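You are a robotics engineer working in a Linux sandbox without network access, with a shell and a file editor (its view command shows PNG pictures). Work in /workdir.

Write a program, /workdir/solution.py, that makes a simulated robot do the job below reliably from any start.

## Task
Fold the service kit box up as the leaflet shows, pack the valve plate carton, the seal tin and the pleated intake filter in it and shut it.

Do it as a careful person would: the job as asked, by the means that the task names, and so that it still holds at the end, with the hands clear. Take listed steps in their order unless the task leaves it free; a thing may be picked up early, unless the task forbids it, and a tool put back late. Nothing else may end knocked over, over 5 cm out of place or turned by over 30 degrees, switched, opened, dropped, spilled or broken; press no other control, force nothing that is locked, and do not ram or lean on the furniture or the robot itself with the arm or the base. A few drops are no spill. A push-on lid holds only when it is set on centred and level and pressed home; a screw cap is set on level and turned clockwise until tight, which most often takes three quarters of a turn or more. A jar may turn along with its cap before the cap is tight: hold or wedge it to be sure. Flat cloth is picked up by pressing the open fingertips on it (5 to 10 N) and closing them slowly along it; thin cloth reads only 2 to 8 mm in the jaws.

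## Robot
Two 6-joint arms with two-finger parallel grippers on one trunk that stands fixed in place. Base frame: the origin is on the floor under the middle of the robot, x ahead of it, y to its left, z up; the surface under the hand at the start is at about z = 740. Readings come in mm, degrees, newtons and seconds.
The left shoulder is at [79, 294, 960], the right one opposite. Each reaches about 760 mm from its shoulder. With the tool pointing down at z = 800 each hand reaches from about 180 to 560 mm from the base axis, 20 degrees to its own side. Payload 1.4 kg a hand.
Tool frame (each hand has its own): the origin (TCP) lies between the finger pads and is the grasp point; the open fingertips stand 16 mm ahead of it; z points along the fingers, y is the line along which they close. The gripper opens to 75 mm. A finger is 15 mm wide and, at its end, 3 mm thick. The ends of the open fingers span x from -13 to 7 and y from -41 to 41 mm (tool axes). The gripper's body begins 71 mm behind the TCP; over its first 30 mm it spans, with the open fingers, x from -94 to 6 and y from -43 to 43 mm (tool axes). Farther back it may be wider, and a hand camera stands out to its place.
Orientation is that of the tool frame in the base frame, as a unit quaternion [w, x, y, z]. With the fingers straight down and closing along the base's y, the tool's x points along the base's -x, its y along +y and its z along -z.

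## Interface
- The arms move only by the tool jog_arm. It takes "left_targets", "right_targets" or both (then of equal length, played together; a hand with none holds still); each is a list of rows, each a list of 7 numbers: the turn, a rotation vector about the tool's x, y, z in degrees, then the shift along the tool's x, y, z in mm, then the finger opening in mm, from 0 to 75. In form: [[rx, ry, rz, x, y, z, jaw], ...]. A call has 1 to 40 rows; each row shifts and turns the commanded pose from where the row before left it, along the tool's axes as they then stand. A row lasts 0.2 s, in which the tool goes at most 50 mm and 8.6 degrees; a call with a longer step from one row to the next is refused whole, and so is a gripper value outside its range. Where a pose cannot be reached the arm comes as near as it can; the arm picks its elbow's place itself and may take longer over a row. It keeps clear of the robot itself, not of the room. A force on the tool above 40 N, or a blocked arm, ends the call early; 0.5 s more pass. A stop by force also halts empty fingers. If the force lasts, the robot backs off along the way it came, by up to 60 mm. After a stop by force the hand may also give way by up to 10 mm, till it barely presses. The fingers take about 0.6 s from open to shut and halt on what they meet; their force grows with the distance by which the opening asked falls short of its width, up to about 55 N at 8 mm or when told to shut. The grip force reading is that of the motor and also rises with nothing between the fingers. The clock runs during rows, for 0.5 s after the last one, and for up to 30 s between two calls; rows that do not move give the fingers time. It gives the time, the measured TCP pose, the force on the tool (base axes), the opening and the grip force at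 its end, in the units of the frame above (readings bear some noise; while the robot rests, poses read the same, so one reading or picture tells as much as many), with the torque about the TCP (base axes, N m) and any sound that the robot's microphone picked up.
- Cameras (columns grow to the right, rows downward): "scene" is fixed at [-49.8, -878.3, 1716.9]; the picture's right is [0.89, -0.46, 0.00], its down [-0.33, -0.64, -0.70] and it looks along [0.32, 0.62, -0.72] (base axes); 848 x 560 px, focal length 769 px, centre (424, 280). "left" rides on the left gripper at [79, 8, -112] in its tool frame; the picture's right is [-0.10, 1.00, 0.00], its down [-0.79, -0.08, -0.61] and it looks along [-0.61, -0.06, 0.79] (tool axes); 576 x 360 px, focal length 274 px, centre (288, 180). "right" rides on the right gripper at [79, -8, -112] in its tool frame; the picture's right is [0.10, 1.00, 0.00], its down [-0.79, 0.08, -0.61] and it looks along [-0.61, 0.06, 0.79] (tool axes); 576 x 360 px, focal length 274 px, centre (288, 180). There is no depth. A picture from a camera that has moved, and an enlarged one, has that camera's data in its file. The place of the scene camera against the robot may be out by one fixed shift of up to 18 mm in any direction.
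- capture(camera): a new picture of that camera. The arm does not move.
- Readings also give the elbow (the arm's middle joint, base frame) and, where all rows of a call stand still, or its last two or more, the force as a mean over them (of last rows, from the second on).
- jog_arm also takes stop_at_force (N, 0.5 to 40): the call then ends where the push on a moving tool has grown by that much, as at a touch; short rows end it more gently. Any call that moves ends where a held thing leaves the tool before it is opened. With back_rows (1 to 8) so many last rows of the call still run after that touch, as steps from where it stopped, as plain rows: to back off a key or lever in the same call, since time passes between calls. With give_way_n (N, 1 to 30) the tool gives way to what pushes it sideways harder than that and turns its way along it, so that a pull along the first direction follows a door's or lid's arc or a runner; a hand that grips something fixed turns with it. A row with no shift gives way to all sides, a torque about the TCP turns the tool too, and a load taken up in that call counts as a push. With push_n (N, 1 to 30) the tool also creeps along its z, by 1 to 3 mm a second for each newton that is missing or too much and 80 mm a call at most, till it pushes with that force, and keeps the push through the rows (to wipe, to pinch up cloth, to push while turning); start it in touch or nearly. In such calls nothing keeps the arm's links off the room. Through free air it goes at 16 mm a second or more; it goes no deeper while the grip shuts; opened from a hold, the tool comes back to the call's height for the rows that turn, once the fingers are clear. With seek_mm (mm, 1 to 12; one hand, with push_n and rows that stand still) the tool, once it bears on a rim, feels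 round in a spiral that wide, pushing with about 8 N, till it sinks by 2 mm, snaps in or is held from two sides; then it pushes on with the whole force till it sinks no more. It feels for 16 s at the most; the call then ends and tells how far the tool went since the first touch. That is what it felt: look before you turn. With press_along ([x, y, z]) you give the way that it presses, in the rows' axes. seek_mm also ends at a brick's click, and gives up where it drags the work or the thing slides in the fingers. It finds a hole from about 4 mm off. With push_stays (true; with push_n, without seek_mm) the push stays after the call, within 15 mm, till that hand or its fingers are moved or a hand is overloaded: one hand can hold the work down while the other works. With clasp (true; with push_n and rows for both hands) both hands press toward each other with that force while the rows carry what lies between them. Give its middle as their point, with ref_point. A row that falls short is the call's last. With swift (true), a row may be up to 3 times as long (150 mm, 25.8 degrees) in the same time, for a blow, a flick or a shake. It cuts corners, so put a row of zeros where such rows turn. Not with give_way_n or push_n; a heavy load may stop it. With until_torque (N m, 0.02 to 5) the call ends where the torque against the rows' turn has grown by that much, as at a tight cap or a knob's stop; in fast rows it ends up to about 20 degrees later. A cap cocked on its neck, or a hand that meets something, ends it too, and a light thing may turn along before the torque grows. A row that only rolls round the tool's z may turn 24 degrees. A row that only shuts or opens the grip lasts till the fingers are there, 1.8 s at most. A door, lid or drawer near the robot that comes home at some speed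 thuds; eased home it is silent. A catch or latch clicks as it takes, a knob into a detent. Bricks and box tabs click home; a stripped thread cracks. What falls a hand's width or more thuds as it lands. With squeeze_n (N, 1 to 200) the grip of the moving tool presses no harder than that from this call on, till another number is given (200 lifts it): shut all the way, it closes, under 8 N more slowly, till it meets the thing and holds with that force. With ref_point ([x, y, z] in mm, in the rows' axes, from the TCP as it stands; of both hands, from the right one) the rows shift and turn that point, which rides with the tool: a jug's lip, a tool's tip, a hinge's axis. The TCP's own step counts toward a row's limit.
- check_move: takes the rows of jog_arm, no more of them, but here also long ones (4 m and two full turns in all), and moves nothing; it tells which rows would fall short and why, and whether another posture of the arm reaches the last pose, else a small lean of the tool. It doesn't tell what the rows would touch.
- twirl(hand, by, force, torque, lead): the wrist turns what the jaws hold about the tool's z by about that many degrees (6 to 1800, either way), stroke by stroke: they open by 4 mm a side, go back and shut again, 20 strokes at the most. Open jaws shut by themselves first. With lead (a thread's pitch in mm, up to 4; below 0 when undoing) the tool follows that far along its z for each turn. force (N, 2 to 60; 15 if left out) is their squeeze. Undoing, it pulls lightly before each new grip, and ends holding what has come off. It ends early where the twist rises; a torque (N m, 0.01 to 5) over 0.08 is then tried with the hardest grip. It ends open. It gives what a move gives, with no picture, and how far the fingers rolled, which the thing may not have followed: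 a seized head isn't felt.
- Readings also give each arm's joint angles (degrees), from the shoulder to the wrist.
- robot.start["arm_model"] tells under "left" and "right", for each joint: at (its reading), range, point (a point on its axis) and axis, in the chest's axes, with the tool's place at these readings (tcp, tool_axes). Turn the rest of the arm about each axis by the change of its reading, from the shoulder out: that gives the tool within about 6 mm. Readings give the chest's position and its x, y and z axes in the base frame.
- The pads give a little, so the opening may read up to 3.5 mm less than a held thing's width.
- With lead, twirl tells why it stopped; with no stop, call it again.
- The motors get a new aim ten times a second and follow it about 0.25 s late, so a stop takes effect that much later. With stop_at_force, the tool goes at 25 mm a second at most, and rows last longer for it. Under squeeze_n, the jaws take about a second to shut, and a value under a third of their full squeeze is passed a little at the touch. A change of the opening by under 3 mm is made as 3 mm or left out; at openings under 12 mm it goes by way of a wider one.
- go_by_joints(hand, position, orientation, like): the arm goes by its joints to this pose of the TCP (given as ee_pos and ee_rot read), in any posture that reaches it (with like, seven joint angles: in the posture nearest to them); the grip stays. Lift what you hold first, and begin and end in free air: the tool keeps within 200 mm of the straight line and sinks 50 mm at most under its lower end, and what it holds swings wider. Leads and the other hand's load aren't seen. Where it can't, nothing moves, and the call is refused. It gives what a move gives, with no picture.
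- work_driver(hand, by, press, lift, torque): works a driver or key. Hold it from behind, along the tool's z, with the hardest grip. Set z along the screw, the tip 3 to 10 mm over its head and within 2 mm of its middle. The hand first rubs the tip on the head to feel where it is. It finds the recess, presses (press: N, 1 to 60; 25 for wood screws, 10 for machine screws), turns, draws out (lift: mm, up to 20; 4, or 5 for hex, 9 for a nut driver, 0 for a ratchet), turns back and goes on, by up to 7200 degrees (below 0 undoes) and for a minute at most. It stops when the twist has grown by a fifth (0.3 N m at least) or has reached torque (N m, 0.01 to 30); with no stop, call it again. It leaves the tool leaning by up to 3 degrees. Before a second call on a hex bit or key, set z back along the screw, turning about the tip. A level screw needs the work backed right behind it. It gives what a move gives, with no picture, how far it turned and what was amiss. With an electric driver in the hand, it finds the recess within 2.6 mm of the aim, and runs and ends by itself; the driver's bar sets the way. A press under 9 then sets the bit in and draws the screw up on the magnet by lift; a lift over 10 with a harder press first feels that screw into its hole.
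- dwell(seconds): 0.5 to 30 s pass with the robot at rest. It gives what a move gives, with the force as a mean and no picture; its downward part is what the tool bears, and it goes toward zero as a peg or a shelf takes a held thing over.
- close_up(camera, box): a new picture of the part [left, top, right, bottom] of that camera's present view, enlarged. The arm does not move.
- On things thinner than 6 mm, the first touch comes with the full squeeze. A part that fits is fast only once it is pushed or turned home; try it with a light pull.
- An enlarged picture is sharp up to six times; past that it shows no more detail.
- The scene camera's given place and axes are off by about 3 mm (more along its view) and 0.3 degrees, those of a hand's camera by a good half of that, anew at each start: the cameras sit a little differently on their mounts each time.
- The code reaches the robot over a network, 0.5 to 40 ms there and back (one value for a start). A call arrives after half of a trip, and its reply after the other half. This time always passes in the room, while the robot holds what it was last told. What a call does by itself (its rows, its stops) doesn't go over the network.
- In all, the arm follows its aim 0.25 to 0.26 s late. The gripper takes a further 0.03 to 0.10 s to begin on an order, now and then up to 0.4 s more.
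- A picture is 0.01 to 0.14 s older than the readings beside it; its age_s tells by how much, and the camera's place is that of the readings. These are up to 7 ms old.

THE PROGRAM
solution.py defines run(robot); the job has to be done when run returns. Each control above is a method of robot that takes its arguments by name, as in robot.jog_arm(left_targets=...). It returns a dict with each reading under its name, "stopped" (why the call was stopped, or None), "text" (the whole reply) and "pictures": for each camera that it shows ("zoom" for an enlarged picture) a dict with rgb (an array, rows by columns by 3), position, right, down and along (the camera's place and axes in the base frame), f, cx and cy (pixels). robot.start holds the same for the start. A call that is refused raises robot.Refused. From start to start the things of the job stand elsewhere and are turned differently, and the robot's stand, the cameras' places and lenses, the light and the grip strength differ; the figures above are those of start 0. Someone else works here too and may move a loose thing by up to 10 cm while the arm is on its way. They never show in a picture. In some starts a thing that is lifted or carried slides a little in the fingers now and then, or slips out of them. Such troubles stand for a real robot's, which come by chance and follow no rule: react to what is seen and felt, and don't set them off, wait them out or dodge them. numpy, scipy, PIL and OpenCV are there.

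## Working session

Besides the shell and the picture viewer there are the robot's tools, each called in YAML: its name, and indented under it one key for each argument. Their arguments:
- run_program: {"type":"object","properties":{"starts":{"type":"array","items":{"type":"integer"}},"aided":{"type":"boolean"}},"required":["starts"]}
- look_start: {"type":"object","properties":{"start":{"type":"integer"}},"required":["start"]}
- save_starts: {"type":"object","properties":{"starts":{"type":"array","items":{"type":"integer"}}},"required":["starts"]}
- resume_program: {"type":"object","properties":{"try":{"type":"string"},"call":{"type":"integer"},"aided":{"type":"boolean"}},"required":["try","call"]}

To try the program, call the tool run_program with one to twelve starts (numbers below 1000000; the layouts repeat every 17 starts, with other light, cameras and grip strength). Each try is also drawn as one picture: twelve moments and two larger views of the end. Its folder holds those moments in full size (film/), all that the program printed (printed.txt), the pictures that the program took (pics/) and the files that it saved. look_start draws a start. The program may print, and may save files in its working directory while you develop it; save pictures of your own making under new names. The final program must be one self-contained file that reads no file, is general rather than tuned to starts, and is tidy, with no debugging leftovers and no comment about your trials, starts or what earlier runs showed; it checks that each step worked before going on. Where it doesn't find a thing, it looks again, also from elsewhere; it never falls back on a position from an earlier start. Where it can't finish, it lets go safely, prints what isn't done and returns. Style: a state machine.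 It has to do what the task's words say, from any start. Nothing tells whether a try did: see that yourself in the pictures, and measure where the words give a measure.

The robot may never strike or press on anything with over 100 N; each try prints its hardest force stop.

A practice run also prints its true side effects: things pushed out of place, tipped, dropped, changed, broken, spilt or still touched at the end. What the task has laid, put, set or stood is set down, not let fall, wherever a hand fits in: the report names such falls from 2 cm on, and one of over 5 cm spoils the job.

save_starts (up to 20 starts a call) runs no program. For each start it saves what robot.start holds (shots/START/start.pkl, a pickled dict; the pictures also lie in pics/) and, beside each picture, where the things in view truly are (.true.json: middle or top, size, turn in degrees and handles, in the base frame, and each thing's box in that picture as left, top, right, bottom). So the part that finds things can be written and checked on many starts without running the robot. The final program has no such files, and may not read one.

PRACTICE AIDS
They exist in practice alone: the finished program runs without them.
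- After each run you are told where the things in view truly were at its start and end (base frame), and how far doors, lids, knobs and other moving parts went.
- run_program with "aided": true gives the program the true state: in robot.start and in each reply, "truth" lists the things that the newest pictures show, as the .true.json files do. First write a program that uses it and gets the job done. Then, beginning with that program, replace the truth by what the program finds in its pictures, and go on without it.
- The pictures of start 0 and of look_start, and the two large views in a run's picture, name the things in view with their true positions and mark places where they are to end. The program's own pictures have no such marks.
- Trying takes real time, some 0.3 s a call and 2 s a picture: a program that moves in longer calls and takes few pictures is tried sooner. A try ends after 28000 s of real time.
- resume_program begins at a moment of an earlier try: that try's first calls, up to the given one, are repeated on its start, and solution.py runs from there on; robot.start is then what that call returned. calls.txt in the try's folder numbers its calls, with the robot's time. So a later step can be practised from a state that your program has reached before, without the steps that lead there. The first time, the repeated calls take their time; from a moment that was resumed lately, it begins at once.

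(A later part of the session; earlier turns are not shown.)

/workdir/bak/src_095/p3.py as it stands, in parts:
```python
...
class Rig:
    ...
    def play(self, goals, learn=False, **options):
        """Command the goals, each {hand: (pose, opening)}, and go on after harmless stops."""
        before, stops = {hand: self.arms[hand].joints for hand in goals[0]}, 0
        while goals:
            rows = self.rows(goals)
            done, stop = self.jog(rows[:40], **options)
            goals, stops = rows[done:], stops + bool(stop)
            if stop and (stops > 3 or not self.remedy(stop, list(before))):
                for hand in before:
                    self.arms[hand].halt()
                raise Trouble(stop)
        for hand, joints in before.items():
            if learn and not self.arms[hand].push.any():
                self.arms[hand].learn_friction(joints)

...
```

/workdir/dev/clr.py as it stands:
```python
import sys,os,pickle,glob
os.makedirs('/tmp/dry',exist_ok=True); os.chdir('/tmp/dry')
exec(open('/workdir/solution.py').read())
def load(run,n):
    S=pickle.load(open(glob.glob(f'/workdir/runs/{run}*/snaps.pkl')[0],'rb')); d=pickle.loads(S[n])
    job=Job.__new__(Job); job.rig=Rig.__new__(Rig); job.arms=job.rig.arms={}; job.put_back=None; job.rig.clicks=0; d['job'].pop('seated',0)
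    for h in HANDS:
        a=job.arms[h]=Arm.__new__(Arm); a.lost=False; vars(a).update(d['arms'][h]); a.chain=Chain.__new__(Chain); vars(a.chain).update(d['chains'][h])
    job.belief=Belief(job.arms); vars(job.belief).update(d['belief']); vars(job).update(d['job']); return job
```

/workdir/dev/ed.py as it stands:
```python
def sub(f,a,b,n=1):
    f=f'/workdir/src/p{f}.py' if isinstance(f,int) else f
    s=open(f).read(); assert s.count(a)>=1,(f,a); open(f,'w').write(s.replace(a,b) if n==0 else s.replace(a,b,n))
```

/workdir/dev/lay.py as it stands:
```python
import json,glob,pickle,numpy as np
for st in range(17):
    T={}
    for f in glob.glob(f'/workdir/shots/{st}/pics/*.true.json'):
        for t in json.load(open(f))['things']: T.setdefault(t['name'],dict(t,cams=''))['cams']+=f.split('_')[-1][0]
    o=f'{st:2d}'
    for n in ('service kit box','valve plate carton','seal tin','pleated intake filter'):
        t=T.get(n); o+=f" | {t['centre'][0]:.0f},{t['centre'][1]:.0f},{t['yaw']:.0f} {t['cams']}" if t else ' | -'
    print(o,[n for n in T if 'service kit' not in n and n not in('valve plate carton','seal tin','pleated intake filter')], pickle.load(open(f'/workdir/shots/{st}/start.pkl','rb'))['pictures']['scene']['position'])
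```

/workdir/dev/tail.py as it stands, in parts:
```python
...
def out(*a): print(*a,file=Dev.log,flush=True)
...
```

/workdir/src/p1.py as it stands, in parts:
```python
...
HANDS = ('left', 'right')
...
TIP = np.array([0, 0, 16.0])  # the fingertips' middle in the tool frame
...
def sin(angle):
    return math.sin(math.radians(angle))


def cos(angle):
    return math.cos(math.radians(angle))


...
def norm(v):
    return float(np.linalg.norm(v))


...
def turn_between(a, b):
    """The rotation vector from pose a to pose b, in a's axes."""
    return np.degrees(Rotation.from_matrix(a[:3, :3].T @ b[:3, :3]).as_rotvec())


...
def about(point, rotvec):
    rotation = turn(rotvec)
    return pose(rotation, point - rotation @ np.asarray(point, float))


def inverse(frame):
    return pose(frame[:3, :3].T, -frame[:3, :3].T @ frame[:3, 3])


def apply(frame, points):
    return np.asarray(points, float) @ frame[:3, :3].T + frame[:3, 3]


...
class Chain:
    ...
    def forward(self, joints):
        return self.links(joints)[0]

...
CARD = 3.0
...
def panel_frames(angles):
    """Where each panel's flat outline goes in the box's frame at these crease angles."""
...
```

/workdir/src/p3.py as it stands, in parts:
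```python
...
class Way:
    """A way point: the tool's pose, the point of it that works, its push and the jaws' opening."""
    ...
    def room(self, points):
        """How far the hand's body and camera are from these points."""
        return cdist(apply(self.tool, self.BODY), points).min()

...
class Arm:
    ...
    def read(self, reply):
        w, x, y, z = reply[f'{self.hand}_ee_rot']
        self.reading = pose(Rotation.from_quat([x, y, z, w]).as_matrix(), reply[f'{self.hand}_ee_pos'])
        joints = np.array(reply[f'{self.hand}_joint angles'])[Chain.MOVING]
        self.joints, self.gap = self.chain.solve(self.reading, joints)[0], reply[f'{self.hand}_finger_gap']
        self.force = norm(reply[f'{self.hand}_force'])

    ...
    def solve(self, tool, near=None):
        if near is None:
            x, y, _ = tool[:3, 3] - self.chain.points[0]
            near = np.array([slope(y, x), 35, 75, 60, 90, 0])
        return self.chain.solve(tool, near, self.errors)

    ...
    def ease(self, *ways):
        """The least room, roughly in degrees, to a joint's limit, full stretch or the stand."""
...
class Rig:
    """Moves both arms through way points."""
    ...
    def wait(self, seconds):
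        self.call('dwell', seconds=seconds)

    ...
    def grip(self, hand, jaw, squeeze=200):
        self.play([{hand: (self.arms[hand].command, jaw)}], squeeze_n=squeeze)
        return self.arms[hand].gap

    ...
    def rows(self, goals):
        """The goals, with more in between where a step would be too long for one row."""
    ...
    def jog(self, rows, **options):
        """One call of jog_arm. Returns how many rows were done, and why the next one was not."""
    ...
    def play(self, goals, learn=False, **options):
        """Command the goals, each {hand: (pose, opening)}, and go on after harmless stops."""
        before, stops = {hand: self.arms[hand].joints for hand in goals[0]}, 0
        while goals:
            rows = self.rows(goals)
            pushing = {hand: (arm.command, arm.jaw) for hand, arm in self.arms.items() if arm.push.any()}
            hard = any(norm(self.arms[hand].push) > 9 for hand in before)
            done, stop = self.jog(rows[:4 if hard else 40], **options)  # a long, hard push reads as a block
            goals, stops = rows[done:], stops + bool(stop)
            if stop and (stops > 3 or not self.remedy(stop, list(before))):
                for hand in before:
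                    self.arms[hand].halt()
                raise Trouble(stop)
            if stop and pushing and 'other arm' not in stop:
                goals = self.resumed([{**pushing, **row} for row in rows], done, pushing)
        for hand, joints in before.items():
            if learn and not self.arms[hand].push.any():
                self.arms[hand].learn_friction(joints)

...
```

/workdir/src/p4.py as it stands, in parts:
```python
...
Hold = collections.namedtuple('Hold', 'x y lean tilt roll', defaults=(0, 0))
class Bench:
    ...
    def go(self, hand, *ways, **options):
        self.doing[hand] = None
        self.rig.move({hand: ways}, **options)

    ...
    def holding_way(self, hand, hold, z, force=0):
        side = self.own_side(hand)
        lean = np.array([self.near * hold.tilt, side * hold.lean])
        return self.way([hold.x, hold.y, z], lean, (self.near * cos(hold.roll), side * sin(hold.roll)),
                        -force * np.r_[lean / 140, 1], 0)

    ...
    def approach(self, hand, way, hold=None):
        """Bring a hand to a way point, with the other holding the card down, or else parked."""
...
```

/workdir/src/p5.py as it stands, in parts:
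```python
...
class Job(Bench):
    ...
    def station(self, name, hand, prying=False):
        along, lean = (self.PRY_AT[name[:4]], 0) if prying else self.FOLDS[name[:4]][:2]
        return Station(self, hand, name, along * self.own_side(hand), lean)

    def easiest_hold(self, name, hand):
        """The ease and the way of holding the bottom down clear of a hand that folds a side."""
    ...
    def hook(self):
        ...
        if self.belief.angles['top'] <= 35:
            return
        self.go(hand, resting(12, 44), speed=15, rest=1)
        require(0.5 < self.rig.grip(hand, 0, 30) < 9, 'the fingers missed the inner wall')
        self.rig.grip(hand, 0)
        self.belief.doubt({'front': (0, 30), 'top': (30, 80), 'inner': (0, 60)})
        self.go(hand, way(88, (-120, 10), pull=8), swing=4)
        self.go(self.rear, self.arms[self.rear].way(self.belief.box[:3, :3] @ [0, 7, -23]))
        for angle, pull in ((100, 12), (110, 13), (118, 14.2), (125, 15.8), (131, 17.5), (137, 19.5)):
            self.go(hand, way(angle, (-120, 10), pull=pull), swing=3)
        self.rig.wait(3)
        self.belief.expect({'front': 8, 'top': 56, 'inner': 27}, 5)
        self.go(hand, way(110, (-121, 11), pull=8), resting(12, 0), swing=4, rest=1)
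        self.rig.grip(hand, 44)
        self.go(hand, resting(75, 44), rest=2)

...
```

```bash
cd /workdir; grep -l "blocked" runs/09[3-8]_start*/log.txt | while read f; do echo $f; grep -B1 -A1 "blocked" $f | grep -v "^--" | cut -c1-150 | head -12; done | head -90
```

```text
runs/094_start2/log.txt
 44 pry:1349 r[-68,50,-2] e[8,-5,-5] f[4,0,-25] g56 | side-=29
  TEXT 45 stopped in row 1 (right hand): the arm was blocked (hand on something outside)
 45 pry:1349 r[-76,49,5] e[0,0,0] g51 | side-=11 box=328,17,741,198
TROUBLE 45 stopped in row 1 (right hand): the arm was blocked (hand on something outside); the commanded pose is now the measured one
 46 withdraw:1186 r[-82,49,9] e[-5,-1,4] g63 |
runs/095_start9/log.txt
 241 hook:1580 r[-1,153,2] e[-2,3,-1] f[0,7,-23] g0 |
  TEXT 242 stopped in row 5 (left hand): the arm was blocked
 242 hook:1582 l[1,-120,11] e[0,0,0] g2 | top=90
TROUBLE 242 stopped in row 5 (left hand): the arm was blocked; the commanded pose is now the measured one
 243 withdraw:1200 l[1,-123,11] e[0,-3,0] g22 | front=10 top=73 inner=2
runs/097_start1/log.txt
 283 hook:1597 r[6,155,-1] e[5,5,-4] f[0,7,-23]F26 g0 |
  TEXT 284 stopped in row 5 (left hand): the arm was blocked
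  TEXT 285 stopped in row 9 (left hand): the arm was blocked
  TEXT 286 stopped in row 9 (left hand): the arm was blocked
  TEXT 287 stopped in row 9 (left hand): the arm was blocked
 287 hook:1599 l[3,-120,8] e[0,0,0] g2 | top=89
TROUBLE 287 stopped in row 9 (left hand): the arm was blocked; the commanded pose is now the measured one
 288 withdraw:1214 l[2,-122,9] e[-1,-2,1] g22 | front=9 top=74 inner=2
runs/097_start12/log.txt
 108 pry:1390 r[-69,54,-3] e[4,-1,-6] f[4,0,-25]F20 g55 | side-=29
  TEXT 109 stopped in row 2 (right hand): the arm was blocked (hand on something outside)
 110 pry:1390 r[-63,55,-9] e[16,0,-12] f[4,0,-25]F17 g21 | side-=11 box=365,-28,741,179
 345 pry:1390 r[-55,201,1] e[7,1,-2] f[4,0,-25]F22 g58 | wing-=30
  TEXT 346 stopped in row 1 (right hand): the arm was blocked (hand on something outside)
 347 pry:1390 r[-37,203,-8] e[25,3,-11] f[4,0,-25]F17 g0 | wing-=14
runs/097_start5/log.txt
 219 hook:1597 r[3,154,0] e[3,4,-3] f[0,7,-23]F25 g0 |
  TEXT 220 stopped in row 5 (left hand): the arm was blocked
  TEXT 221 stopped in row 9 (left hand): the arm was blocked
  TEXT 222 stopped in row 9 (left hand): the arm was blocked
  TEXT 223 stopped in row 9 (left hand): the arm was blocked
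 223 hook:1599 l[1,-120,11] e[0,0,0] g2 | top=89
TROUBLE 223 stopped in row 9 (left hand): the arm was blocked; the commanded pose is now the measured one
 224 withdraw:1214 l[2,-124,12] e[1,-4,1] g22 | front=10 top=72 inner=2
 249 hook:1597 r[1,156,1] e[1,6,-2] f[0,7,-23]F26 g0 |
  TEXT 250 stopped in row 5 (left hand): the arm was blocked
  TEXT 251 stopped in row 9 (left hand): the arm was blocked
  TEXT 252 stopped in row 9 (left hand): the arm was blocked
runs/098_start14/log.txt
 227 hook:1647 l[3,-125,11] e[0,-5,1] f[0,-12,-1]F8 g2 | top=87 inner=11
  TEXT 228 stopped in row 4 (left hand): the arm was blocked
  TEXT 231 stopped in row 1 (left hand): the arm was blocked
 234 hook:1647 l[2,-124,12] e[-1,-4,2] f[0,-13,-2]F10 g2 | front=0 top=96
  TEXT 235 stopped in row 3 (left hand): the arm was blocked
  TEXT 238 stopped in row 1 (left hand): the arm was blocked
  TEXT 241 stopped in row 1 (left hand): the arm was blocked
 244 hook:1647 l[2,-124,13] e[-1,-4,3] f[0,-14,-2]F12 g2 | top=102 inner=15
runs/098_start15/log.txt
 67 park:1019 l[10,-10,29] e[-2,24,33] g74 lag[-1,4,0,-3,6,-2] |
  TEXT 68 right hand out of reach, : row 1 (row 1: the arm would meet the other arm; short by 1.0 mm and 3.0 degrees) stopped in row 1 (left hand): th
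 68 withdraw:1243 r[143,38,68] e[0,0,0] g75 |
runs/098_start5/log.txt
 222 hook:1645 r[3,155,1] e[3,5,-2] f[0,7,-23]F24 g0 |
  TEXT 223 stopped in row 4 (left hand): the arm was blocked
  TEXT 226 stopped in row 2 (left hand): the arm was blocked
  TEXT 229 stopped in row 1 (left hand): the arm was blocked
  TEXT 232 stopped in row 1 (left hand): the arm was blocked
 232 hook:1647 l[0,-121,11] e[0,0,0] g2 | top=91
TROUBLE 232 stopped in row 1 (left hand): the arm was blocked; the commanded pose is now the measured one
 233 withdraw:1243 l[-1,-124,12] e[-1,-3,1] g22 | front=9 top=73 inner=2
 258 hook:1645 r[1,155,1] e[1,6,-2] f[0,7,-23]F26 g0 |
  TEXT 259 stopped in row 4 (left hand): the arm was blocked
  TEXT 262 stopped in row 2 (left hand): the arm was blocked
  TEXT 265 stopped in row 1 (left hand): the arm was blocked
runs/098_start7/log.txt
 237 hook:1645 r[3,154,2] e[3,5,-1] f[0,7,-23]F27 g0 |
  TEXT 238 stopped in row 4 (left hand): the arm was blocked
  TEXT 241 stopped in row 2 (left hand): the arm was blocked
  TEXT 244 stopped in row 1 (left hand): the arm was blocked
  TEXT 247 stopped in row 1 (left hand): the arm was blocked
 247 hook:1647 l[0,-119,11] e[0,0,0] g2 | top=90
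TROUBLE 247 stopped in row 1 (left hand): the arm was blocked; the commanded pose is now the measured one
 248 withdraw:1243 l[0,-122,11] e[0,-2,0] g22 | front=8 top=75 inner=1
 274 hook:1645 r[1,153,2] e[1,4,-1] f[0,7,-23]F27 g0 |
  TEXT 276 stopped in row 1 (left hand): the arm was blocked
  TEXT 279 stopped in row 1 (left hand): the arm was blocked
  TEXT 282 stopped in row 1 (left hand): the arm was blocked
```

```bash
cd /workdir; cat > /tmp/hk.py <<'E'
exec(open('/workdir/dev/clr.py').read())
import re
np.set_printoptions(precision=1,suppress=True,linewidth=170)
for run in ['098_start5','098_start7','098_start14','098_start6','098_start3','098_start13','098_start16']:
    n=int(re.search(r'== (\d+) t=\d+ hook',open(f'/workdir/runs/{run}/log.txt').read())[1])
    self=load(run,n); hand=self.front; arm=self.arms[hand]
    def way(angle, crease, along=12, jaw=0, pull=0):
        box, crease = self.belief.box, np.array([3 * self.near, *crease])
        tips = crease + along * np.array([0, -cos(angle), sin(angle)])
        tool = self.way(tips, (0, angle - 90)).tool @ about(TIP, [0, -26, 0])
        return Way(tool, apply(inverse(tool) @ box, crease), box[:3, :3] @ [0, -pull, -pull / 8], jaw)
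    print(run,self.belief.place)
    for angle,pull in ((88,8),(100, 12), (110, 13), (118, 14.2), (125, 15.8), (131, 17.5), (137, 19.5)):
        w=way(angle,(-120,10),pull=pull); q=arm.solve(w.tool)[0]; l=arm.load(q,w.point,w.push)
        A,B=arm.chain.forward(q),arm.chain.forward(q+l)
        print('  ',angle,pull,q,l,round(norm((A-B)[:3,3])),round(norm(turn_between(A,B)),1))
E
python /tmp/hk.py
```

```text
098_start5 [360.3 -29.8 177.8]
   88 8 [ 35.5  25.6 126.4   9.7 104.2  32.7] [-1.8  0.9  1.7  7.4  7.3 -2.3] 60 13.2
   100 12 [ 40.8  31.1 116.9  21.8 114.9  34.8] [-2.7  1.5  2.7 12.1 10.  -3.3] 89 20.5
   110 13 [ 44.6  37.4 107.8  32.7 122.8  37.4] [-2.9  1.8  3.  13.3  9.3 -3.3] 90 21.9
   118 14.2 [ 47.2  43.5  99.7  42.1 128.5  40.2] [-3.2  2.   3.2 14.3  8.6 -3.3] 90 23.0
   125 15.8 [ 49.1  49.4  91.8  51.1 133.   43.2] [-3.5  2.3  3.5 15.2  7.7 -3.3] 90 24.2
   131 17.5 [ 50.5  55.1  84.4  59.5 136.6  46.1] [-3.9  2.5  3.7 15.8  6.7 -3.3] 89 25.0
   137 19.5 [ 51.8  61.3  76.2  68.6 139.8  49.6] [-4.3  2.9  3.9 16.1  5.3 -3.2] 86 25.6
098_start7 [362.1 -24.6 176.5]
   88 8 [ 35.7  25.7 126.1   7.7 102.   29.7] [-1.8  0.9  1.6  6.9  7.6 -2.3] 58 12.8
   100 12 [ 41.2  30.9 117.2  19.  113.   31.8] [-2.7  1.5  2.6 11.5 10.3 -3.3] 88 20.0
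   110 13 [ 45.2  36.9 108.6  29.3 121.3  34.3] [-3.   1.7  2.9 12.8  9.7 -3.3] 90 21.5
   118 14.2 [ 47.9  42.7 100.9  38.2 127.3  37. ] [-3.2  1.9  3.1 13.8  9.  -3.3] 91 22.6
   125 15.8 [ 49.9  48.5  93.5  46.8 132.1  39.9] [-3.6  2.2  3.4 14.7  8.3 -3.3] 91 23.8
   131 17.5 [ 51.4  53.9  86.5  54.9 135.8  42.9] [-4.   2.5  3.6 15.4  7.3 -3.3] 90 24.7
   137 19.5 [ 52.7  59.9  78.7  63.7 139.3  46.4] [-4.4  2.8  3.9 15.8  5.9 -3.3] 88 25.3
098_start14 [ 362.8  -24.3 -183. ]
   88 8 [ 34.9  25.4 126.5   6.  100.4  29.2] [-1.8  0.9  1.6  7.   7.5 -2.3] 59 12.9
   100 12 [ 40.4  30.7 117.4  17.5 111.4  31.3] [-2.7  1.5  2.6 11.6 10.2 -3.3] 89 20.1
   110 13 [ 44.3  36.8 108.7  27.9 119.6  33.9] [-2.9  1.7  2.9 12.9  9.6 -3.3] 92 21.6
   118 14.2 [ 47.   42.6 100.9  37.  125.5  36.6] [-3.2  1.9  3.1 13.9  8.9 -3.3] 92 22.7
   125 15.8 [ 49.   48.4  93.3  45.7 130.2  39.6] [-3.6  2.2  3.4 14.9  8.1 -3.3] 93 23.9
   131 17.5 [ 50.5  54.   86.2  53.9 133.9  42.5] [-4.   2.5  3.7 15.5  7.1 -3.3] 92 24.7
   137 19.5 [ 51.8  60.   78.3  62.8 137.2  46. ] [-4.4  2.8  3.9 15.9  5.8 -3.2] 90 25.3
098_start6 [359.6 -28.5 175.1]
   88 8 [ 36.6  25.7 125.5   3.6  99.7  31.7] [-1.9  0.9  1.5  6.7  7.6 -2.3] 58 12.7
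   100 12 [ 42.2  30.8 116.8  14.6 110.9  33.7] [-2.8  1.5  2.5 11.2 10.4 -3.3] 89 19.9
   110 13 [ 46.2  36.7 108.4  24.6 119.3  36.2] [-3.   1.7  2.8 12.6  9.9 -3.3] 92 21.4
   118 14.2 [ 48.9  42.4 100.8  33.4 125.4  38.9] [-3.3  1.9  3.1 13.6  9.2 -3.3] 94 22.5
   125 15.8 [ 50.9  48.1  93.5  41.9 130.3  41.7] [-3.7  2.2  3.4 14.5  8.5 -3.3] 95 23.7
   131 17.5 [ 52.5  53.5  86.5  49.8 134.2  44.7] [-4.1  2.5  3.6 15.2  7.5 -3.3] 95 24.6
   137 19.5 [ 53.8  59.5  78.8  58.6 137.7  48.1] [-4.5  2.8  3.8 15.6  6.2 -3.3] 93 25.1
098_start3 [366.6 -31.9 177.3]
   88 8 [ 36.1  26.5 124.2   5.1 102.   30.7] [-1.8  0.9  1.6  7.2  7.4 -2.3] 60 13.1
   100 12 [ 41.5  31.9 114.8  17.  112.8  32.7] [-2.7  1.5  2.6 11.8 10.1 -3.3] 90 20.4
   110 13 [ 45.2  38.1 105.8  27.7 120.8  35.2] [-3.   1.8  2.9 13.1  9.5 -3.3] 93 21.8
   118 14.2 [ 47.8  44.1  97.7  37.  126.7  37.9] [-3.2  2.   3.1 14.1  8.8 -3.3] 93 22.9
   125 15.8 [ 49.8  50.   89.9  45.9 131.3  40.8] [-3.6  2.2  3.4 15.   8.  -3.3] 94 24.0
   131 17.5 [ 51.2  55.7  82.4  54.3 134.9  43.7] [-4.   2.5  3.6 15.6  7.  -3.3] 93 24.9
   137 19.5 [ 52.4  61.9  74.1  63.4 138.3  47.2] [-4.4  2.9  3.8 15.9  5.6 -3.3] 91 25.4
098_start13 [392.4  29.7   3.3]
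   88 8 [ 32.7  30.  118.7   9.4 100.1  25.6] [-2.   0.9  1.5  6.6  7.7 -2.3] 58 12.6
   100 12 [ 38.   35.  109.8  20.4 111.4  27.1] [-3.   1.5  2.4 10.9 10.6 -3.3] 87 19.6
   110 13 [ 41.8  40.8 101.2  30.3 119.9  29.3] [-3.2  1.7  2.7 12.2 10.1 -3.3] 90 21.1
   118 14.2 [ 44.4  46.5  93.4  39.1 126.2  31.7] [-3.5  1.9  2.9 13.2  9.5 -3.3] 91 22.2
   125 15.8 [ 46.4  52.2  85.7  47.6 131.2  34.3] [-3.9  2.2  3.2 14.2  8.8 -3.3] 91 23.3
   131 17.5 [ 47.9  57.7  78.3  55.7 135.2  37.1] [-4.4  2.5  3.4 14.9  8.  -3.3] 91 24.2
   137 19.5 [ 49.2  63.9  69.8  64.8 138.9  40.4] [-4.9  2.8  3.6 15.4  6.7 -3.3] 89 24.7
098_start16 [368.5 -26.9 178. ]
   88 8 [ 36.5  26.2 125.1   6.9 102.2  32. ] [-1.8  0.9  1.6  7.2  7.4 -2.3] 60 13.1
   100 12 [ 41.8  31.6 115.7  18.7 113.   34.1] [-2.7  1.5  2.6 11.8 10.1 -3.3] 90 20.4
   110 13 [ 45.6  37.8 106.7  29.4 121.1  36.6] [-2.9  1.7  2.9 13.1  9.5 -3.3] 92 21.8
   118 14.2 [ 48.2  43.7  98.7  38.7 126.9  39.4] [-3.2  2.   3.2 14.1  8.8 -3.3] 92 22.9
   125 15.8 [ 50.2  49.6  90.9  47.6 131.5  42.3] [-3.6  2.2  3.4 15.   8.  -3.3] 93 24.0
   131 17.5 [ 51.6  55.3  83.5  55.9 135.2  45.2] [-4.   2.5  3.6 15.6  7.  -3.3] 92 24.9
   137 19.5 [ 52.9  61.5  75.3  65.  138.5  48.7] [-4.4  2.9  3.8 16.   5.6 -3.2] 89 25.4
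```

```bash
cd /workdir; mkdir -p bak/src_098b; cp src/*.py bak/src_098b/; cat build.py; cat > /tmp/ex_hook.py <<'E'
def _jog(s,rows,real=Rig.jog,**k):
    tgt={h:rows[-1][h][0] for h in rows[0]}
    r=real(s,rows,**k)
    for h,t in tgt.items():
        a=s.arms[h]; q=a.chain.solve(t,a.joints)[0]
        if norm((t-a.reading)[:3,3])>50: out('     LEAD',h,len(rows),r[0],round(norm((t-a.reading)[:3,3]),1),round(norm(turn_between(t,a.reading)),1),(q-a.joints).round(1),'F',round(a.force,1))
    return r
Rig.jog=_jog
def EXTRA(self):
    hand=self.front
    def way(angle, crease, along=12, jaw=0, pull=0):
        box, crease = self.belief.box, np.array([3 * self.near, *crease])
        tips = crease + along * np.array([0, -cos(angle), sin(angle)])
        tool = self.way(tips, (0, angle - 90)).tool @ about(TIP, [0, -26, 0])
        return Way(tool, apply(inverse(tool) @ box, crease), box[:3, :3] @ [0, -pull, -pull / 8], jaw)
    def resting(along, jaw):
        angle = self.belief.angles
        crease = apply(panel_frames(angle)['inner'], [0, -126.6, CARD / 2])[1:]
        return way(angle['front'] + angle['top'] + angle['inner'], crease, along, jaw)
    self.approach(hand, resting(75, 44), Hold(0, 150, 15))
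    self.go(hand, resting(12, 44), speed=15, rest=1)
    self.rig.grip(hand, 0, 30); self.rig.grip(hand, 0)
    self.go(hand, way(88, (-120, 10), pull=8), swing=4)
    self.go(self.rear, self.arms[self.rear].way(self.belief.box[:3, :3] @ [0, 7, -23]))
    self.rig.remedy=lambda *a: False
    for angle, pull in ((100, 9), (100,10),(100,10.5),(100,11),(100,11.5),(100,12),(100,12.5),(100,13),(100,14),(100,15),(100,9),(110,11.3),(118,12.8),(125,14.8),(131,17),(137,19.5),(137,21),(137,22.5)):
        out('STEP',angle,pull)
        try: self.go(hand, way(angle, (-120, 10), pull=pull), swing=3)
        except Trouble as t:
            out('T',t); self.go(hand, way(angle, (-120, 10), pull=8), swing=3)
E
python build.py dev "RESUME='098_start5'" /tmp/ex_hook.py
```

```text
#!/usr/bin/env python3
"""build.py [dev [RUN CALL]] [extra.py] -> solution.py"""
import sys
a=sys.argv[1:]; s=''.join(open(f'/workdir/src/p{i}.py').read() for i in range(1,6))
if a and a[0]=='dev':
    s+='\n\n'+open('/workdir/dev/tail.py').read()
    for x in a[1:]:
        s+=open(x).read() if x.endswith('.py') else x+'\n'
open('/workdir/solution.py','w').write(s); print(len(s.split('\n')),'lines')
1970 lines
```

resume_program:
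  try: "098_start5"
  call: 207
  aided: true

```text
start 5: the program ran to its end; ended at 431 s after 35 calls; force stops 0; side effects: kit box inner is still touched; kit box lid is still touched; picture: runs/099_start5/film.png
truly, at the start (base frame, mm): service kit box middle [403.0, 43.0, 741.0], turned 177.0 degrees; valve plate carton middle [317.0, -491.0, 749.0], turned -99.0 degrees; service kit box inside top [403.0, 41.0, 743.0], turned 177.0 degrees; seal tin middle [386.0, 296.0, 750.0], turned 155.0 degrees; pleated intake filter middle [474.0, 399.0, 751.0], turned 150.0 degrees; service kit box right back ear middle [288.0, -46.0, 741.0], turned to 0.0 degrees (shut 90.0, open 0.0); service kit box right lid wing middle [293.0, -140.0, 741.0], turned to 0.0 degrees (shut 90.0, open 0.0); service kit box back wall middle [398.0, -53.0, 741.0], turned to -0.0 degrees (shut 90.0, open 0.0); service kit box lid middle [393.0, -143.0, 741.0], turned to -0.0 degrees (shut 90.0, open 0.0); service kit box right front ear middle [298.0, 147.0, 741.0], turned to -0.0 degrees (shut 90.0, open 0.0); service kit box inner wall middle [411.0, 193.0, 741.0], turned to 0.0 degrees (shut 90.0, open 0.0); service kit box wall top middle [410.0, 166.0, 741.0], turned to -0.0 degrees (shut 90.0, open 0.0); service kit box right side middle [293.0, 49.0, 741.0], turned to 0.0 degrees (shut 90.0, open 0.0); service kit box front wall middle [408.0, 139.0, 741.0], turned to -0.0 degrees (shut 90.0, open 0.0); service kit box lid flap middle [388.0, -229.0, 741.0], turned to 0.0 degrees (shut 90.0, open 0.0); service kit box left lid wing middle [493.0, -151.0, 741.0], turned to 0.0 degrees (shut 90.0, open 0.0)
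truly, at the end (base frame, mm): service kit box middle [350.0, 62.0, 747.0], turned -179.0 degrees; service kit box inside top [350.0, 61.0, 749.0], turned -179.0 degrees; seal tin middle [386.0, 296.0, 750.0], turned 155.0 degrees; pleated intake filter middle [474.0, 399.0, 751.0], turned 150.0 degrees; service kit box inner wall middle [350.0, 153.0, 778.0], turned to 10.4 degrees (shut 90.0, open 0.0); service kit box front wall middle [349.0, 157.0, 756.0], turned to 16.5 degrees (shut 90.0, open 0.0); service kit box wall top middle [349.0, 177.0, 765.0], turned to 124.3 degrees (shut 90.0, open 0.0); service kit box lid middle [353.0, -124.0, 745.0], turned to 0.2 degrees (shut 90.0, open 0.0); service kit box lid flap middle [354.0, -210.0, 745.0], turned to 0.2 degrees (shut 90.0, open 0.0); service kit box right front ear middle [289.0, 128.0, 779.0], turned to 91.8 degrees (shut 90.0, open 0.0); service kit box left front ear middle [412.0, 130.0, 774.0], turned to 91.8 degrees (shut 90.0, open 0.0); service kit box left lid wing middle [453.0, -125.0, 742.0], turned to 2.5 degrees (shut 90.0, open 0.0); service kit box right lid wing middle [253.0, -128.0, 750.0], turned to 0.2 degrees (shut 90.0, open 0.0); service kit box right side middle [261.0, 60.0, 775.0], turned to 82.0 degrees (shut 90.0, open 0.0); service kit box back wall middle [352.0, -33.0, 745.0], turned to 0.9 degrees (shut 90.0, open 0.0); service kit box left side middle [441.0, 63.0, 767.0], turned to 80.7 degrees (shut 90.0, open 0.0)
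truly, parts that move: service kit box right back ear turns from 90 (shut) to 0 (open) degrees: 0 at the start, -6.5 to 155.1 on the way, 89.7 at the end; service kit box right lid wing turns from 90 (shut) to 0 (open) degrees: 0 at the start, 0 to 0.2 on the way, 0.2 at the end; service kit box back wall turns from 90 (shut) to 0 (open) degrees: -0 at the start, -0.9 to 0.9 on the way, 0.9 at the end; service kit box lid turns from 90 (shut) to 0 (open) degrees: -0 at the start, -0.3 to 0.7 on the way, 0.2 at the end; service kit box right front ear turns from 90 (shut) to 0 (open) degrees: -0 at the start, -6.5 to 137.7 on the way, 91.8 at the end; service kit box inner wall turns from 90 (shut) to 0 (open) degrees: 0 at the start, 0 to 12.6 on the way, 10.4 at the end; service kit box wall top turns from 90 (shut) to 0 (open) degrees: -0 at the start, -0 to 124.3 on the way, 124.3 at the end; service kit box right side turns from 90 (shut) to 0 (open) degrees: 0 at the start, 0 to 137.7 on the way, 82 at the end
end: calls 242 clock 430.8 states 0
```

```bash
cd /workdir; cut -c1-170 runs/099_start5/log.txt | tail -70
```

```text
RESUME /workdir/runs/098_start5/snaps.pkl 207 0.38
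 208 park:1019 r[57,353,171] e[0,0,1] g75 | front=13 top=62 side+=82 side-=81 fe+=79 fe-=79 be+=90 be-=88 box=357,-16,742,180 carton=317,-491,749,0 tin=386,296,750,0 filt
 209 run:1933 l[3,-121,19] e[0,-1,1] g45 |
 210 hold:1051 r[4,152,71] e[4,2,-4] g0 |
  look 211 r 139/0 box4,-14,-2 front=14(13) top=58(62)
 212 hold:1052 r[3,150,22] e[3,0,-2] g0 |
 214 hold:1054 r[2,152,4] e[2,2,1] f[0,-1,-6] g0 |
 215 hold:1055 r[2,151,2] e[2,1,-1] f[0,-2,-20]F23 g0 |
 216 run:1933 l[2,-121,18] e[-1,0,0] g45 |
  look 217 l 227/0 box4,-15,-2
 218 run:1933 l[2,-120,21] e[-1,0,1] g45 |
 219 run:1933 grip l[1,-119,21] e[-2,1,0] g2 |
 220 run:1933 grip l[1,-119,21] e[-2,1,0] g2 |
     LEAD left 4 4 58.1 13.6 [-1.1  2.1  1.   7.8  7.4 -1.4] F 5.4
 221 run:1933 l[1,-125,11] e[-2,-5,1] f[0,-8,-1] g2 | front=1 top=79 inner=8
     LEAD right 2 2 75.1 15.3 [-1.2  6.   2.8 -1.7 13.6 -3.2] F 25.9
 222 run:1933 r[4,155,0] e[5,6,-3] f[0,7,-23]F26 g0 |
STEP 100 9
     LEAD left 4 4 64.5 15.6 [-1.2  2.3  1.3  9.2  7.7 -1.6] F 4.6
     LEAD left 1 1 65.4 16.0 [-1.3  2.4  1.3  9.6  7.5 -1.7] F 4.9
 224 run:1933 l[0,-125,12] e[-3,-5,2] f[0,-9,-1]F5 g2 | top=89 inner=10
STEP 100 10
  TEXT 225 stopped in row 1 (left hand): the arm was blocked
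     LEAD left 1 0 76.1 18.4 [-1.7  2.4  1.8 10.8  9.  -2.3] F 1.7
 225 run:1933 l[1,-120,11] e[0,0,0] g2 |
T stopped in row 1 (left hand): the arm was blocked; the commanded pose is now the measured one
 226 run:1933 l[3,-138,13] e[0,-18,3] f[0,-8,-1] g2 | top=93 box=356,-1,742,181
STEP 100 10.5
 227 run:1933 l[8,-171,15] e[5,-51,5] f[0,-10,-1]F6 g2 | front=3 top=98 box=352,33,742,182
STEP 100 11
 228 run:1933 l[8,-172,15] e[5,-52,5] f[0,-11,-1]F5 g2 |
STEP 100 11.5
 229 run:1933 l[8,-174,15] e[5,-54,5] f[0,-11,-1]F6 g2 | box=352,36,742,182
STEP 100 12
 230 run:1933 l[9,-176,15] e[6,-56,5] f[0,-12,-2]F5 g2 |
STEP 100 12.5
 231 run:1933 l[9,-177,15] e[6,-57,5] f[0,-12,-2]F5 g2 | box=352,39,742,182
STEP 100 13
 232 run:1933 l[11,-185,16] e[8,-65,6] f[0,-13,-2]F6 g2 | top=100 box=349,47,742,182
STEP 100 14
 233 run:1933 l[12,-188,16] e[9,-68,6] f[0,-14,-2]F5 g2 | box=349,50,742,182
STEP 100 15
 234 run:1933 l[14,-196,16] e[11,-76,6] f[0,-15,-2]F6 g2 | box=346,58,743,182
STEP 100 9
 235 run:1933 l[16,-193,16] e[13,-73,6] f[0,-9,-1]F5 g2 | top=102
STEP 110 11.3
 236 run:1933 l[15,-192,21] e[12,-72,11] f[0,-11,-1]F5 g2 | front=9 top=106
STEP 118 12.8
 237 run:1933 l[13,-191,24] e[10,-71,14] f[0,-13,-2]F5 g2 | front=13 top=110
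STEP 125 14.8
 238 run:1933 l[11,-190,28] e[8,-70,18] f[0,-15,-2]F4 g2 | front=16 top=113 fe+=83 fe-=83 box=349,59,743,181
STEP 131 17
 239 run:1933 l[8,-189,32] e[5,-69,22] f[0,-17,-2]F4 g2 | top=118 fe+=88 fe-=88
STEP 137 19.5
 240 run:1933 l[7,-188,33] e[4,-68,23] f[0,-19,-2]F4 g2 | top=124 fe+=92 fe-=92 wing-=2 box=351,60,746,181
STEP 137 21
 241 run:1933 l[6,-189,34] e[3,-69,24] f[0,-21,-3]F2 g2 |
STEP 137 22.5
 242 run:1933 l[7,-191,35] e[4,-71,25] f[0,-22,-3]F4 g2 |
END 242 430.8 {'front': 16, 'top': 124, 'inner': 10, 'back': 1, 'lid': 0, 'flap': 0, 'side+': 82, 'side-': 81, 'fe+': 92, 'fe-': 92, 'be+': 90, 'be-': 88, 'wing+': 0, 'wi
```

```bash
cd /workdir; python - <<'E'
exec(open('dev/ed.py').read())
sub(3,"""            hard = any(norm(self.arms[hand].push) > 9 for hand in before)
            done, stop = self.jog(rows[:4 if hard else 40], **options)  # a long, hard push reads as a block
""","""            done, stop = self.jog(rows[:40], **options)
""")
s=open('/tmp/ex_hook.py').read()
i=s.index("    self.rig.remedy=")
open('/tmp/ex_hook2.py','w').write(s[:i]+"""    self.rig.remedy=lambda *a: False
    self.go(self.rear, self.arms[self.rear].way(self.belief.box[:3, :3] @ [0, 7, -23]),rest=6)
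    self.go(hand, *[way(angle, (-120, 10), pull=pull) for angle, pull in ((100, 12), (110, 13), (118, 14.2), (125, 15.8), (131, 17.5), (137, 19.5))], swing=2)
    self.rig.wait(3)
    self.go(hand, way(137, (-120, 10), pull=19.5), rest=5)
    self.go(hand, way(110, (-121, 11), pull=8), resting(12, 0), swing=4, rest=1)
""")
E
python build.py dev "RESUME='098_start5'" /tmp/ex_hook2.py
```

```text
1969 lines
```

resume_program:
  try: "098_start5"
  call: 207
  aided: true

```text
start 5: the program ran to its end; ended at 430 s after 21 calls; force stops 0; side effects: kit box inner is still touched; kit box lid is still touched; picture: runs/100_start5/film.png
truly, at the start (base frame, mm): service kit box middle [403.0, 43.0, 741.0], turned 177.0 degrees; valve plate carton middle [317.0, -491.0, 749.0], turned -99.0 degrees; service kit box inside top [403.0, 41.0, 743.0], turned 177.0 degrees; seal tin middle [386.0, 296.0, 750.0], turned 155.0 degrees; pleated intake filter middle [474.0, 399.0, 751.0], turned 150.0 degrees; service kit box right back ear middle [288.0, -46.0, 741.0], turned to 0.0 degrees (shut 90.0, open 0.0); service kit box right lid wing middle [293.0, -140.0, 741.0], turned to 0.0 degrees (shut 90.0, open 0.0); service kit box back wall middle [398.0, -53.0, 741.0], turned to -0.0 degrees (shut 90.0, open 0.0); service kit box lid middle [393.0, -143.0, 741.0], turned to -0.0 degrees (shut 90.0, open 0.0); service kit box right front ear middle [298.0, 147.0, 741.0], turned to -0.0 degrees (shut 90.0, open 0.0); service kit box inner wall middle [411.0, 193.0, 741.0], turned to 0.0 degrees (shut 90.0, open 0.0); service kit box wall top middle [410.0, 166.0, 741.0], turned to -0.0 degrees (shut 90.0, open 0.0); service kit box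 right side middle [293.0, 49.0, 741.0], turned to 0.0 degrees (shut 90.0, open 0.0); service kit box front wall middle [408.0, 139.0, 741.0], turned to -0.0 degrees (shut 90.0, open 0.0); service kit box lid flap middle [388.0, -229.0, 741.0], turned to 0.0 degrees (shut 90.0, open 0.0); service kit box left lid wing middle [493.0, -151.0, 741.0], turned to 0.0 degrees (shut 90.0, open 0.0)
truly, at the end (base frame, mm): service kit box middle [357.0, -16.0, 745.0], turned -180.0 degrees; valve plate carton middle [317.0, -491.0, 749.0], turned -99.0 degrees; service kit box inside top [357.0, -18.0, 746.0], turned -180.0 degrees; seal tin middle [386.0, 296.0, 750.0], turned 155.0 degrees; pleated intake filter middle [474.0, 399.0, 751.0], turned 150.0 degrees; service kit box inner wall middle [356.0, 112.0, 782.0], turned to 25.0 degrees (shut 90.0, open 0.0); service kit box wall top middle [356.0, 105.0, 756.0], turned to 45.0 degrees (shut 90.0, open 0.0); service kit box lid middle [358.0, -202.0, 741.0], turned to 1.3 degrees (shut 90.0, open 0.0); service kit box front wall middle [356.0, 79.0, 750.0], turned to 5.4 degrees (shut 90.0, open 0.0); service kit box back wall middle [357.0, -112.0, 742.0], turned to 0.7 degrees (shut 90.0, open 0.0); service kit box right front ear middle [295.0, 56.0, 775.0], turned to 79.2 degrees (shut 90.0, open 0.0); service kit box left front ear middle [418.0, 57.0, 776.0], turned to 78.7 degrees (shut 90.0, open 0.0); service kit box left back ear middle [421.0, -86.0, 770.0], turned to 88.5 degrees (shut 90.0, open 0.0); service kit box right back ear middle [294.0, -86.0, 770.0], turned to 89.8 degrees (shut 90.0, open 0.0); service kit box left lid wing middle [458.0, -205.0, 742.0], turned to 0.3 degrees (shut 90.0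, open 0.0); service kit box right lid wing middle [258.0, -206.0, 742.0], turned to 0.4 degrees (shut 90.0, open 0.0)
truly, parts that move: service kit box right back ear turns from 90 (shut) to 0 (open) degrees: 0 at the start, 0 to 89.9 on the way, 89.8 at the end; service kit box right lid wing turns from 90 (shut) to 0 (open) degrees: 0 at the start, 0 to 0.4 on the way, 0.4 at the end; service kit box back wall turns from 90 (shut) to 0 (open) degrees: -0 at the start, -0.9 to 0.7 on the way, 0.7 at the end; service kit box lid turns from 90 (shut) to 0 (open) degrees: -0 at the start, -0 to 1.3 on the way, 1.3 at the end; service kit box right front ear turns from 90 (shut) to 0 (open) degrees: -0 at the start, -0 to 79.2 on the way, 79.2 at the end; service kit box inner wall turns from 90 (shut) to 0 (open) degrees: 0 at the start, 0 to 68.4 on the way, 25 at the end; service kit box wall top turns from 90 (shut) to 0 (open) degrees: -0 at the start, -0 to 89 on the way, 45 at the end; service kit box right side turns from 90 (shut) to 0 (open) degrees: 0 at the start, 0 to 82.3 on the way, 82.3 at the end
end: calls 228 clock 430.1 states 0
```

```bash
cd /workdir; cut -c1-170 runs/100_start5/log.txt | tail -22; cat runs/100_start5/printed.txt | tail -3
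```

```text
  look 211 r 140/0 box4,-14,-2 front=15(13) top=58(62)
 212 hold:1051 r[2,150,22] e[2,0,-2] g0 | fe-=79
 215 hold:1053 r[2,151,4] e[2,1,1] f[0,-1,-6] g0 |
 216 hold:1054 r[2,151,2] e[2,1,-1] f[0,-2,-20]F24 g0 |
 217 run:1932 l[2,-122,18] e[-1,0,0] g45 |
  look 218 l 224/0 box4,-15,-2
 219 run:1932 l[3,-120,21] e[0,0,0] g45 |
 220 run:1932 grip l[2,-120,20] e[-1,0,-0] g2 |
 221 run:1932 grip l[2,-120,20] e[-1,0,-0] g2 |
     LEAD left 4 4 57.5 13.5 [-1.1  2.   1.   7.7  7.3 -1.5] F 5.3
 222 run:1932 l[1,-126,10] e[-2,-6,0] f[0,-8,-1] g2 | front=1 top=79 inner=8
     LEAD right 2 2 75.4 15.2 [-1.2  5.9  3.  -1.8 13.5 -3.4] F 25.7
 223 run:1932 r[4,154,0] e[4,5,-3] f[0,7,-23]F26 g0 |
     LEAD right 7 7 75.4 15.2 [-1.2  6.   2.9 -1.6 13.5 -3.4] F 25.8
 224 run:1932 r[4,155,0] e[4,5,-3] f[0,7,-23]F26 g0 |
     LEAD left 26 26 78.5 25.3 [-3.5  4.1  3.5 15.3  5.2 -2.7] F 13.3
 225 run:1932 l[1,-126,16] e[-2,-6,6] f[0,-20,-2]F13 g2 | top=89 inner=47
 226 run:1932 wait | top=71 inner=66
     LEAD left 6 6 76.8 24.7 [-3.5  3.9  3.3 15.2  4.7 -2.7] F 11.6
 227 run:1932 l[1,-128,16] e[-2,-8,6] f[0,-20,-2]F12 g2 | top=68 inner=68
 228 run:1932 l[2,-122,20] e[-1,-2,0] g2 | front=5 top=45 inner=25 box=357,-16,745,180
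END 228 430.1 {'front': 5, 'top': 45, 'inner': 25, 'back': 1, 'lid': 1, 'flap': 0, 'side+': 82, 'side-': 81, 'fe+': 79, 'fe-': 79, 'be+': 90, 'be-': 88, 'wing+': 0, 'wing
end: calls 228 clock 430.1 states 0
```

```bash
cd /workdir; python - <<'E'
exec(open('dev/ed.py').read())
sub(5,"""        for angle, pull in ((100, 12), (110, 13), (118, 14.2), (125, 15.8), (131, 17.5), (137, 19.5)):
            self.go(hand, way(angle, (-120, 10), pull=pull), swing=3)
        self.rig.wait(3)
""","""        sweep = (100, 12), (110, 13), (118, 14.2), (125, 15.8), (131, 17.5), (137, 19)
        self.go(hand, *[way(angle, (-120, 10), pull=pull) for angle, pull in sweep], swing=2)
        self.rig.wait(2.5)
""")
E
python dev/lay.py 2>/dev/null | head -20
```

```text
 0 | 354,42,173 srl | 424,-407,165 srl | - | 465,257,-92 srl [] [ -49.8 -878.3 1716.9]
 1 | 353,-59,165 srl | 449,-418,100 srl | 325,203,-12 srl | 482,158,-19 srl [] [ 139.8  660.  1125. ]
 2 | 328,17,-162 srl | 322,-381,70 srl | 227,267,28 srl | 412,248,58 srl [] [ 120.1  746.9 1091.5]
 3 | 418,14,-178 srl | 608,-255,-49 srl | 483,266,86 srl | 422,343,15 srl [] [ -20.6 1219.1 1914.6]
 4 | 529,46,-164 srl | 410,-447,-93 srl | 461,317,-37 srl | 580,330,173 srl [] [ 178.4  157.9 1854.3]
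 5 | 403,43,177 srl | 317,-491,-99 srl | 386,296,155 srl | 474,399,150 srl [] [  83.3 1087.2 1536. ]
 6 | 384,-87,168 srl | 414,-471,103 srl | 338,272,96 srl | 457,211,125 srl [] [ -41.3 -791.4 1230.3]
 7 | 354,-6,158 srl | 268,-383,-140 srl | 272,253,45 srl | 493,283,-54 srl [] [ -13.4 -622.5 1552.9]
 8 | 467,-16,166 srl | 529,-448,149 srl | 359,323,-147 srl | 512,214,-92 srl [] [ 239.8 -321.4 1757.7]
 9 | 318,-4,164 srl | 433,-431,-84 srl | 223,225,145 srl | 423,209,-81 srl [] [ 237.9 1159.7 1914.4]
10 | 280,-128,-179 srl | 223,-487,178 srl | 355,180,101 srl | 445,178,-106 srl [] [-181.3 -160.5 2097.4]
11 | 397,-147,-31 srl | 313,-492,-112 srl | 488,253,-161 srl | 261,148,-36 srl [] [  13.9  -43.3 1767.7]
12 | 389,83,180 srl | 466,-392,-173 srl | 345,322,12 srl | 435,335,116 srl [] [  77.3  -42.9 1748.5]
13 | 315,-67,-6 srl | 510,-363,-6 srl | 539,183,-40 srl | 357,286,142 srl [] [  82.    45.5 2074.6]
14 | 420,-27,-153 srl | 523,-523,-40 srl | 357,250,-17 srl | 434,339,108 srl [] [   6.7 -776.1 1412.5]
15 | 455,34,154 srl | 340,-411,-173 srl | 300,337,-147 srl | 535,376,-46 srl [] [ 129.3 -137.4 1811.6]
16 | 459,-34,-178 srl | 540,-422,66 srl | 525,221,13 srl | 608,147,64 srl [] [ 220.5 -215.  1727.2]
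```

```bash
cd /workdir; python build.py dev; cat > /tmp/s15.py <<'E'
exec(open('/workdir/dev/clr.py').read())
np.set_printoptions(precision=0,suppress=True,linewidth=170)
self=load('098_start15',25); print(self.belief.place)
for name in('side+','side-'):
  for hand in HANDS:
    e,h=self.easiest_hold(name,hand)
    flat, leaning = self.station(name, hand, True), self.station(name, hand)
    ways = [flat.way(-20, z, tilt, -1, 75) for z, tilt in ((3, 4), (25, 4), (3, -22))]
    ways += [leaning.way(r, z, 6, 1, 75) for r, z in ((60, 5), (60, 65), (-20, 27))]
    print(name,hand,round(e,1),h,[round(self.arms[hand].ease(w)) for w in ways])
st=self.station('side+','right'); e,h=self.easiest_hold('side+','right')
def chainpts(arm,tool):
    q=arm.solve(tool)[0]; c=arm.chain
    return q
hw=self.holding_way('left',h,3,20); L=self.arms['left']; R=self.arms['right']
q=L.solve(hw.tool)[0]; cmd=L.chain.forward(q+L.load(q,hw.point,hw.push))
print('hold q',q,'tcp',hw.tool[:3,3],'wrist',apply(hw.tool,Way.WRIST),'cmd wrist',apply(cmd,Way.WRIST),'cam',apply(hw.tool,Way.CAMERA))
for r,z in((58,68),(45,10),(20,38),(-25,30)):
    w=st.way(r,z,6,1,75); print(r,z,R.solve(w.tool)[0],w.tool[:3,3],'wrist',apply(w.tool,Way.WRIST),'cam',apply(w.tool,Way.CAMERA),round(norm(apply(w.tool,Way.WRIST)-apply(hw.tool,Way.WRIST))),round(w.room(apply(hw.tool,Way.BODY))))
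print(vars(L.chain).keys()); print(L.chain.points, R.chain.points)
E
python /tmp/s15.py; python dev/dry.py 15; sed -n '/^class Chain/,/^# --/p' src/p1.py
```

```text
1938 lines
[450.  12. 152.]
side+ left 7 Hold(x=8, y=32, lean=26, tilt=0, roll=0) [25, 25, 11, 25, 25, 25]
side+ right 7 Hold(x=28, y=-32, lean=26, tilt=0, roll=0) [25, 25, 25, 25, 25, 25]
side- left 7 Hold(x=28, y=32, lean=26, tilt=12, roll=0) [-77, -75, 25, -84, -82, -30]
side- right 7 Hold(x=28, y=-32, lean=26, tilt=12, roll=0) [-36, -38, 25, 19, 9, 25]
hold q [21. 68. 55. 62. 66. -4.] tcp [444.  60. 757.] wrist [518. 105. 910.] cmd wrist [510. 119. 840.] cam [398. 140. 858.]
58 68 [55. 34. 93. 31. 92. -9.] [333.  23. 827.] wrist [ 316.   30. 1002.] cam [275. -66. 915.] 234 65
45 10 [ 53.  41.  97.  21.  91. -10.] [344.  17. 769.] wrist [327.  24. 944.] cam [287. -72. 857.] 210 37
20 38 [ 50.  39.  93.  26.  90. -13.] [366.   5. 797.] wrist [350.  12. 972.] cam [309. -84. 885.] 202 30
-25 30 [ 44.  42.  89.  27.  89. -19.] [406. -16. 789.] wrist [389.  -9. 964.] cam [ 348. -105.  877.] 180 21
dict_keys(['zero', 'points', 'axes', 'low', 'high', 'tool'])
[[  60.  300.  919.]
 [  80.  296.  960.]
 [ 110.  290. 1222.]
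 [ 357.  241. 1227.]
 [ 396.  233. 1152.]
 [ 357.  241. 1117.]] [[  60. -300.  919.]
 [  74. -286.  960.]
 [ 131. -230. 1212.]
 [ 309.  -52. 1192.]
 [ 338.  -24. 1118.]
 [ 310.  -52. 1082.]]
== 15 end: calls 457 clock 706.6000000000176 states 27
   ['pry side+ right', 'drag side+ right', 'pry side- right', 'drag side- right']
   turn_ear front 1: l J6 1 ; shut: r J4 1
class Chain:
    """One arm's kinematics, by its six moving joints."""

    MOVING = [0, 1, 3, 4, 5, 6]

    def __init__(self, start, hand):
        model, chest = start['arm_model'][hand], np.array(start['chest position'])
        self.zero = np.array(model['at'])[self.MOVING]
        self.points = np.array(model['point'])[self.MOVING] + chest
        self.axes = np.array([unit(model['axis'][i]) for i in self.MOVING])
        self.low, self.high = np.array(model['range'])[self.MOVING].T
        self.tool = pose_from_axes(model['tool_axes'], model['tcp'] + chest)

    def links(self, joints):
        """The tool's pose and its Jacobian (shift, then turn, per radian)."""
        turns = turn(self.axes * (joints - self.zero)[:, None])
        link, points, axes = np.eye(4), [], []
        for point, axis, rotation in zip(self.points, self.axes, turns):
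            points.append(apply(link, point))
            axes.append(link[:3, :3] @ axis)
            link = link @ pose(rotation, point - rotation @ point)
        tool = link @ self.tool
        return tool, np.c_[np.cross(axes, tool[:3, 3] - points), axes].T

    def forward(self, joints):
        return self.links(joints)[0]

    def solve(self, goal, joints, offset=0):
        """The joints, from these on, that come nearest to the goal, and by how much they miss."""
        for _ in range(40):
            tool, jacobian = self.links(joints + offset)
            swing = tool[:3, :3] @ np.radians(turn_between(tool, goal))
            error = np.r_[goal[:3, 3] - tool[:3, 3], 200 * swing]
            if norm(error) < 0.05:
                break
            jacobian[3:] *= 200
            normal = jacobian.T @ jacobian + 100 * np.eye(6)
            step = np.degrees(np.linalg.solve(normal, jacobian.T @ error))
            joints = np.clip(joints + step * min(1, 20 / abs(step).max()), self.low, self.high)
        return joints, norm(error)


# ---------------------------------------------------------------- the blank and the items
```

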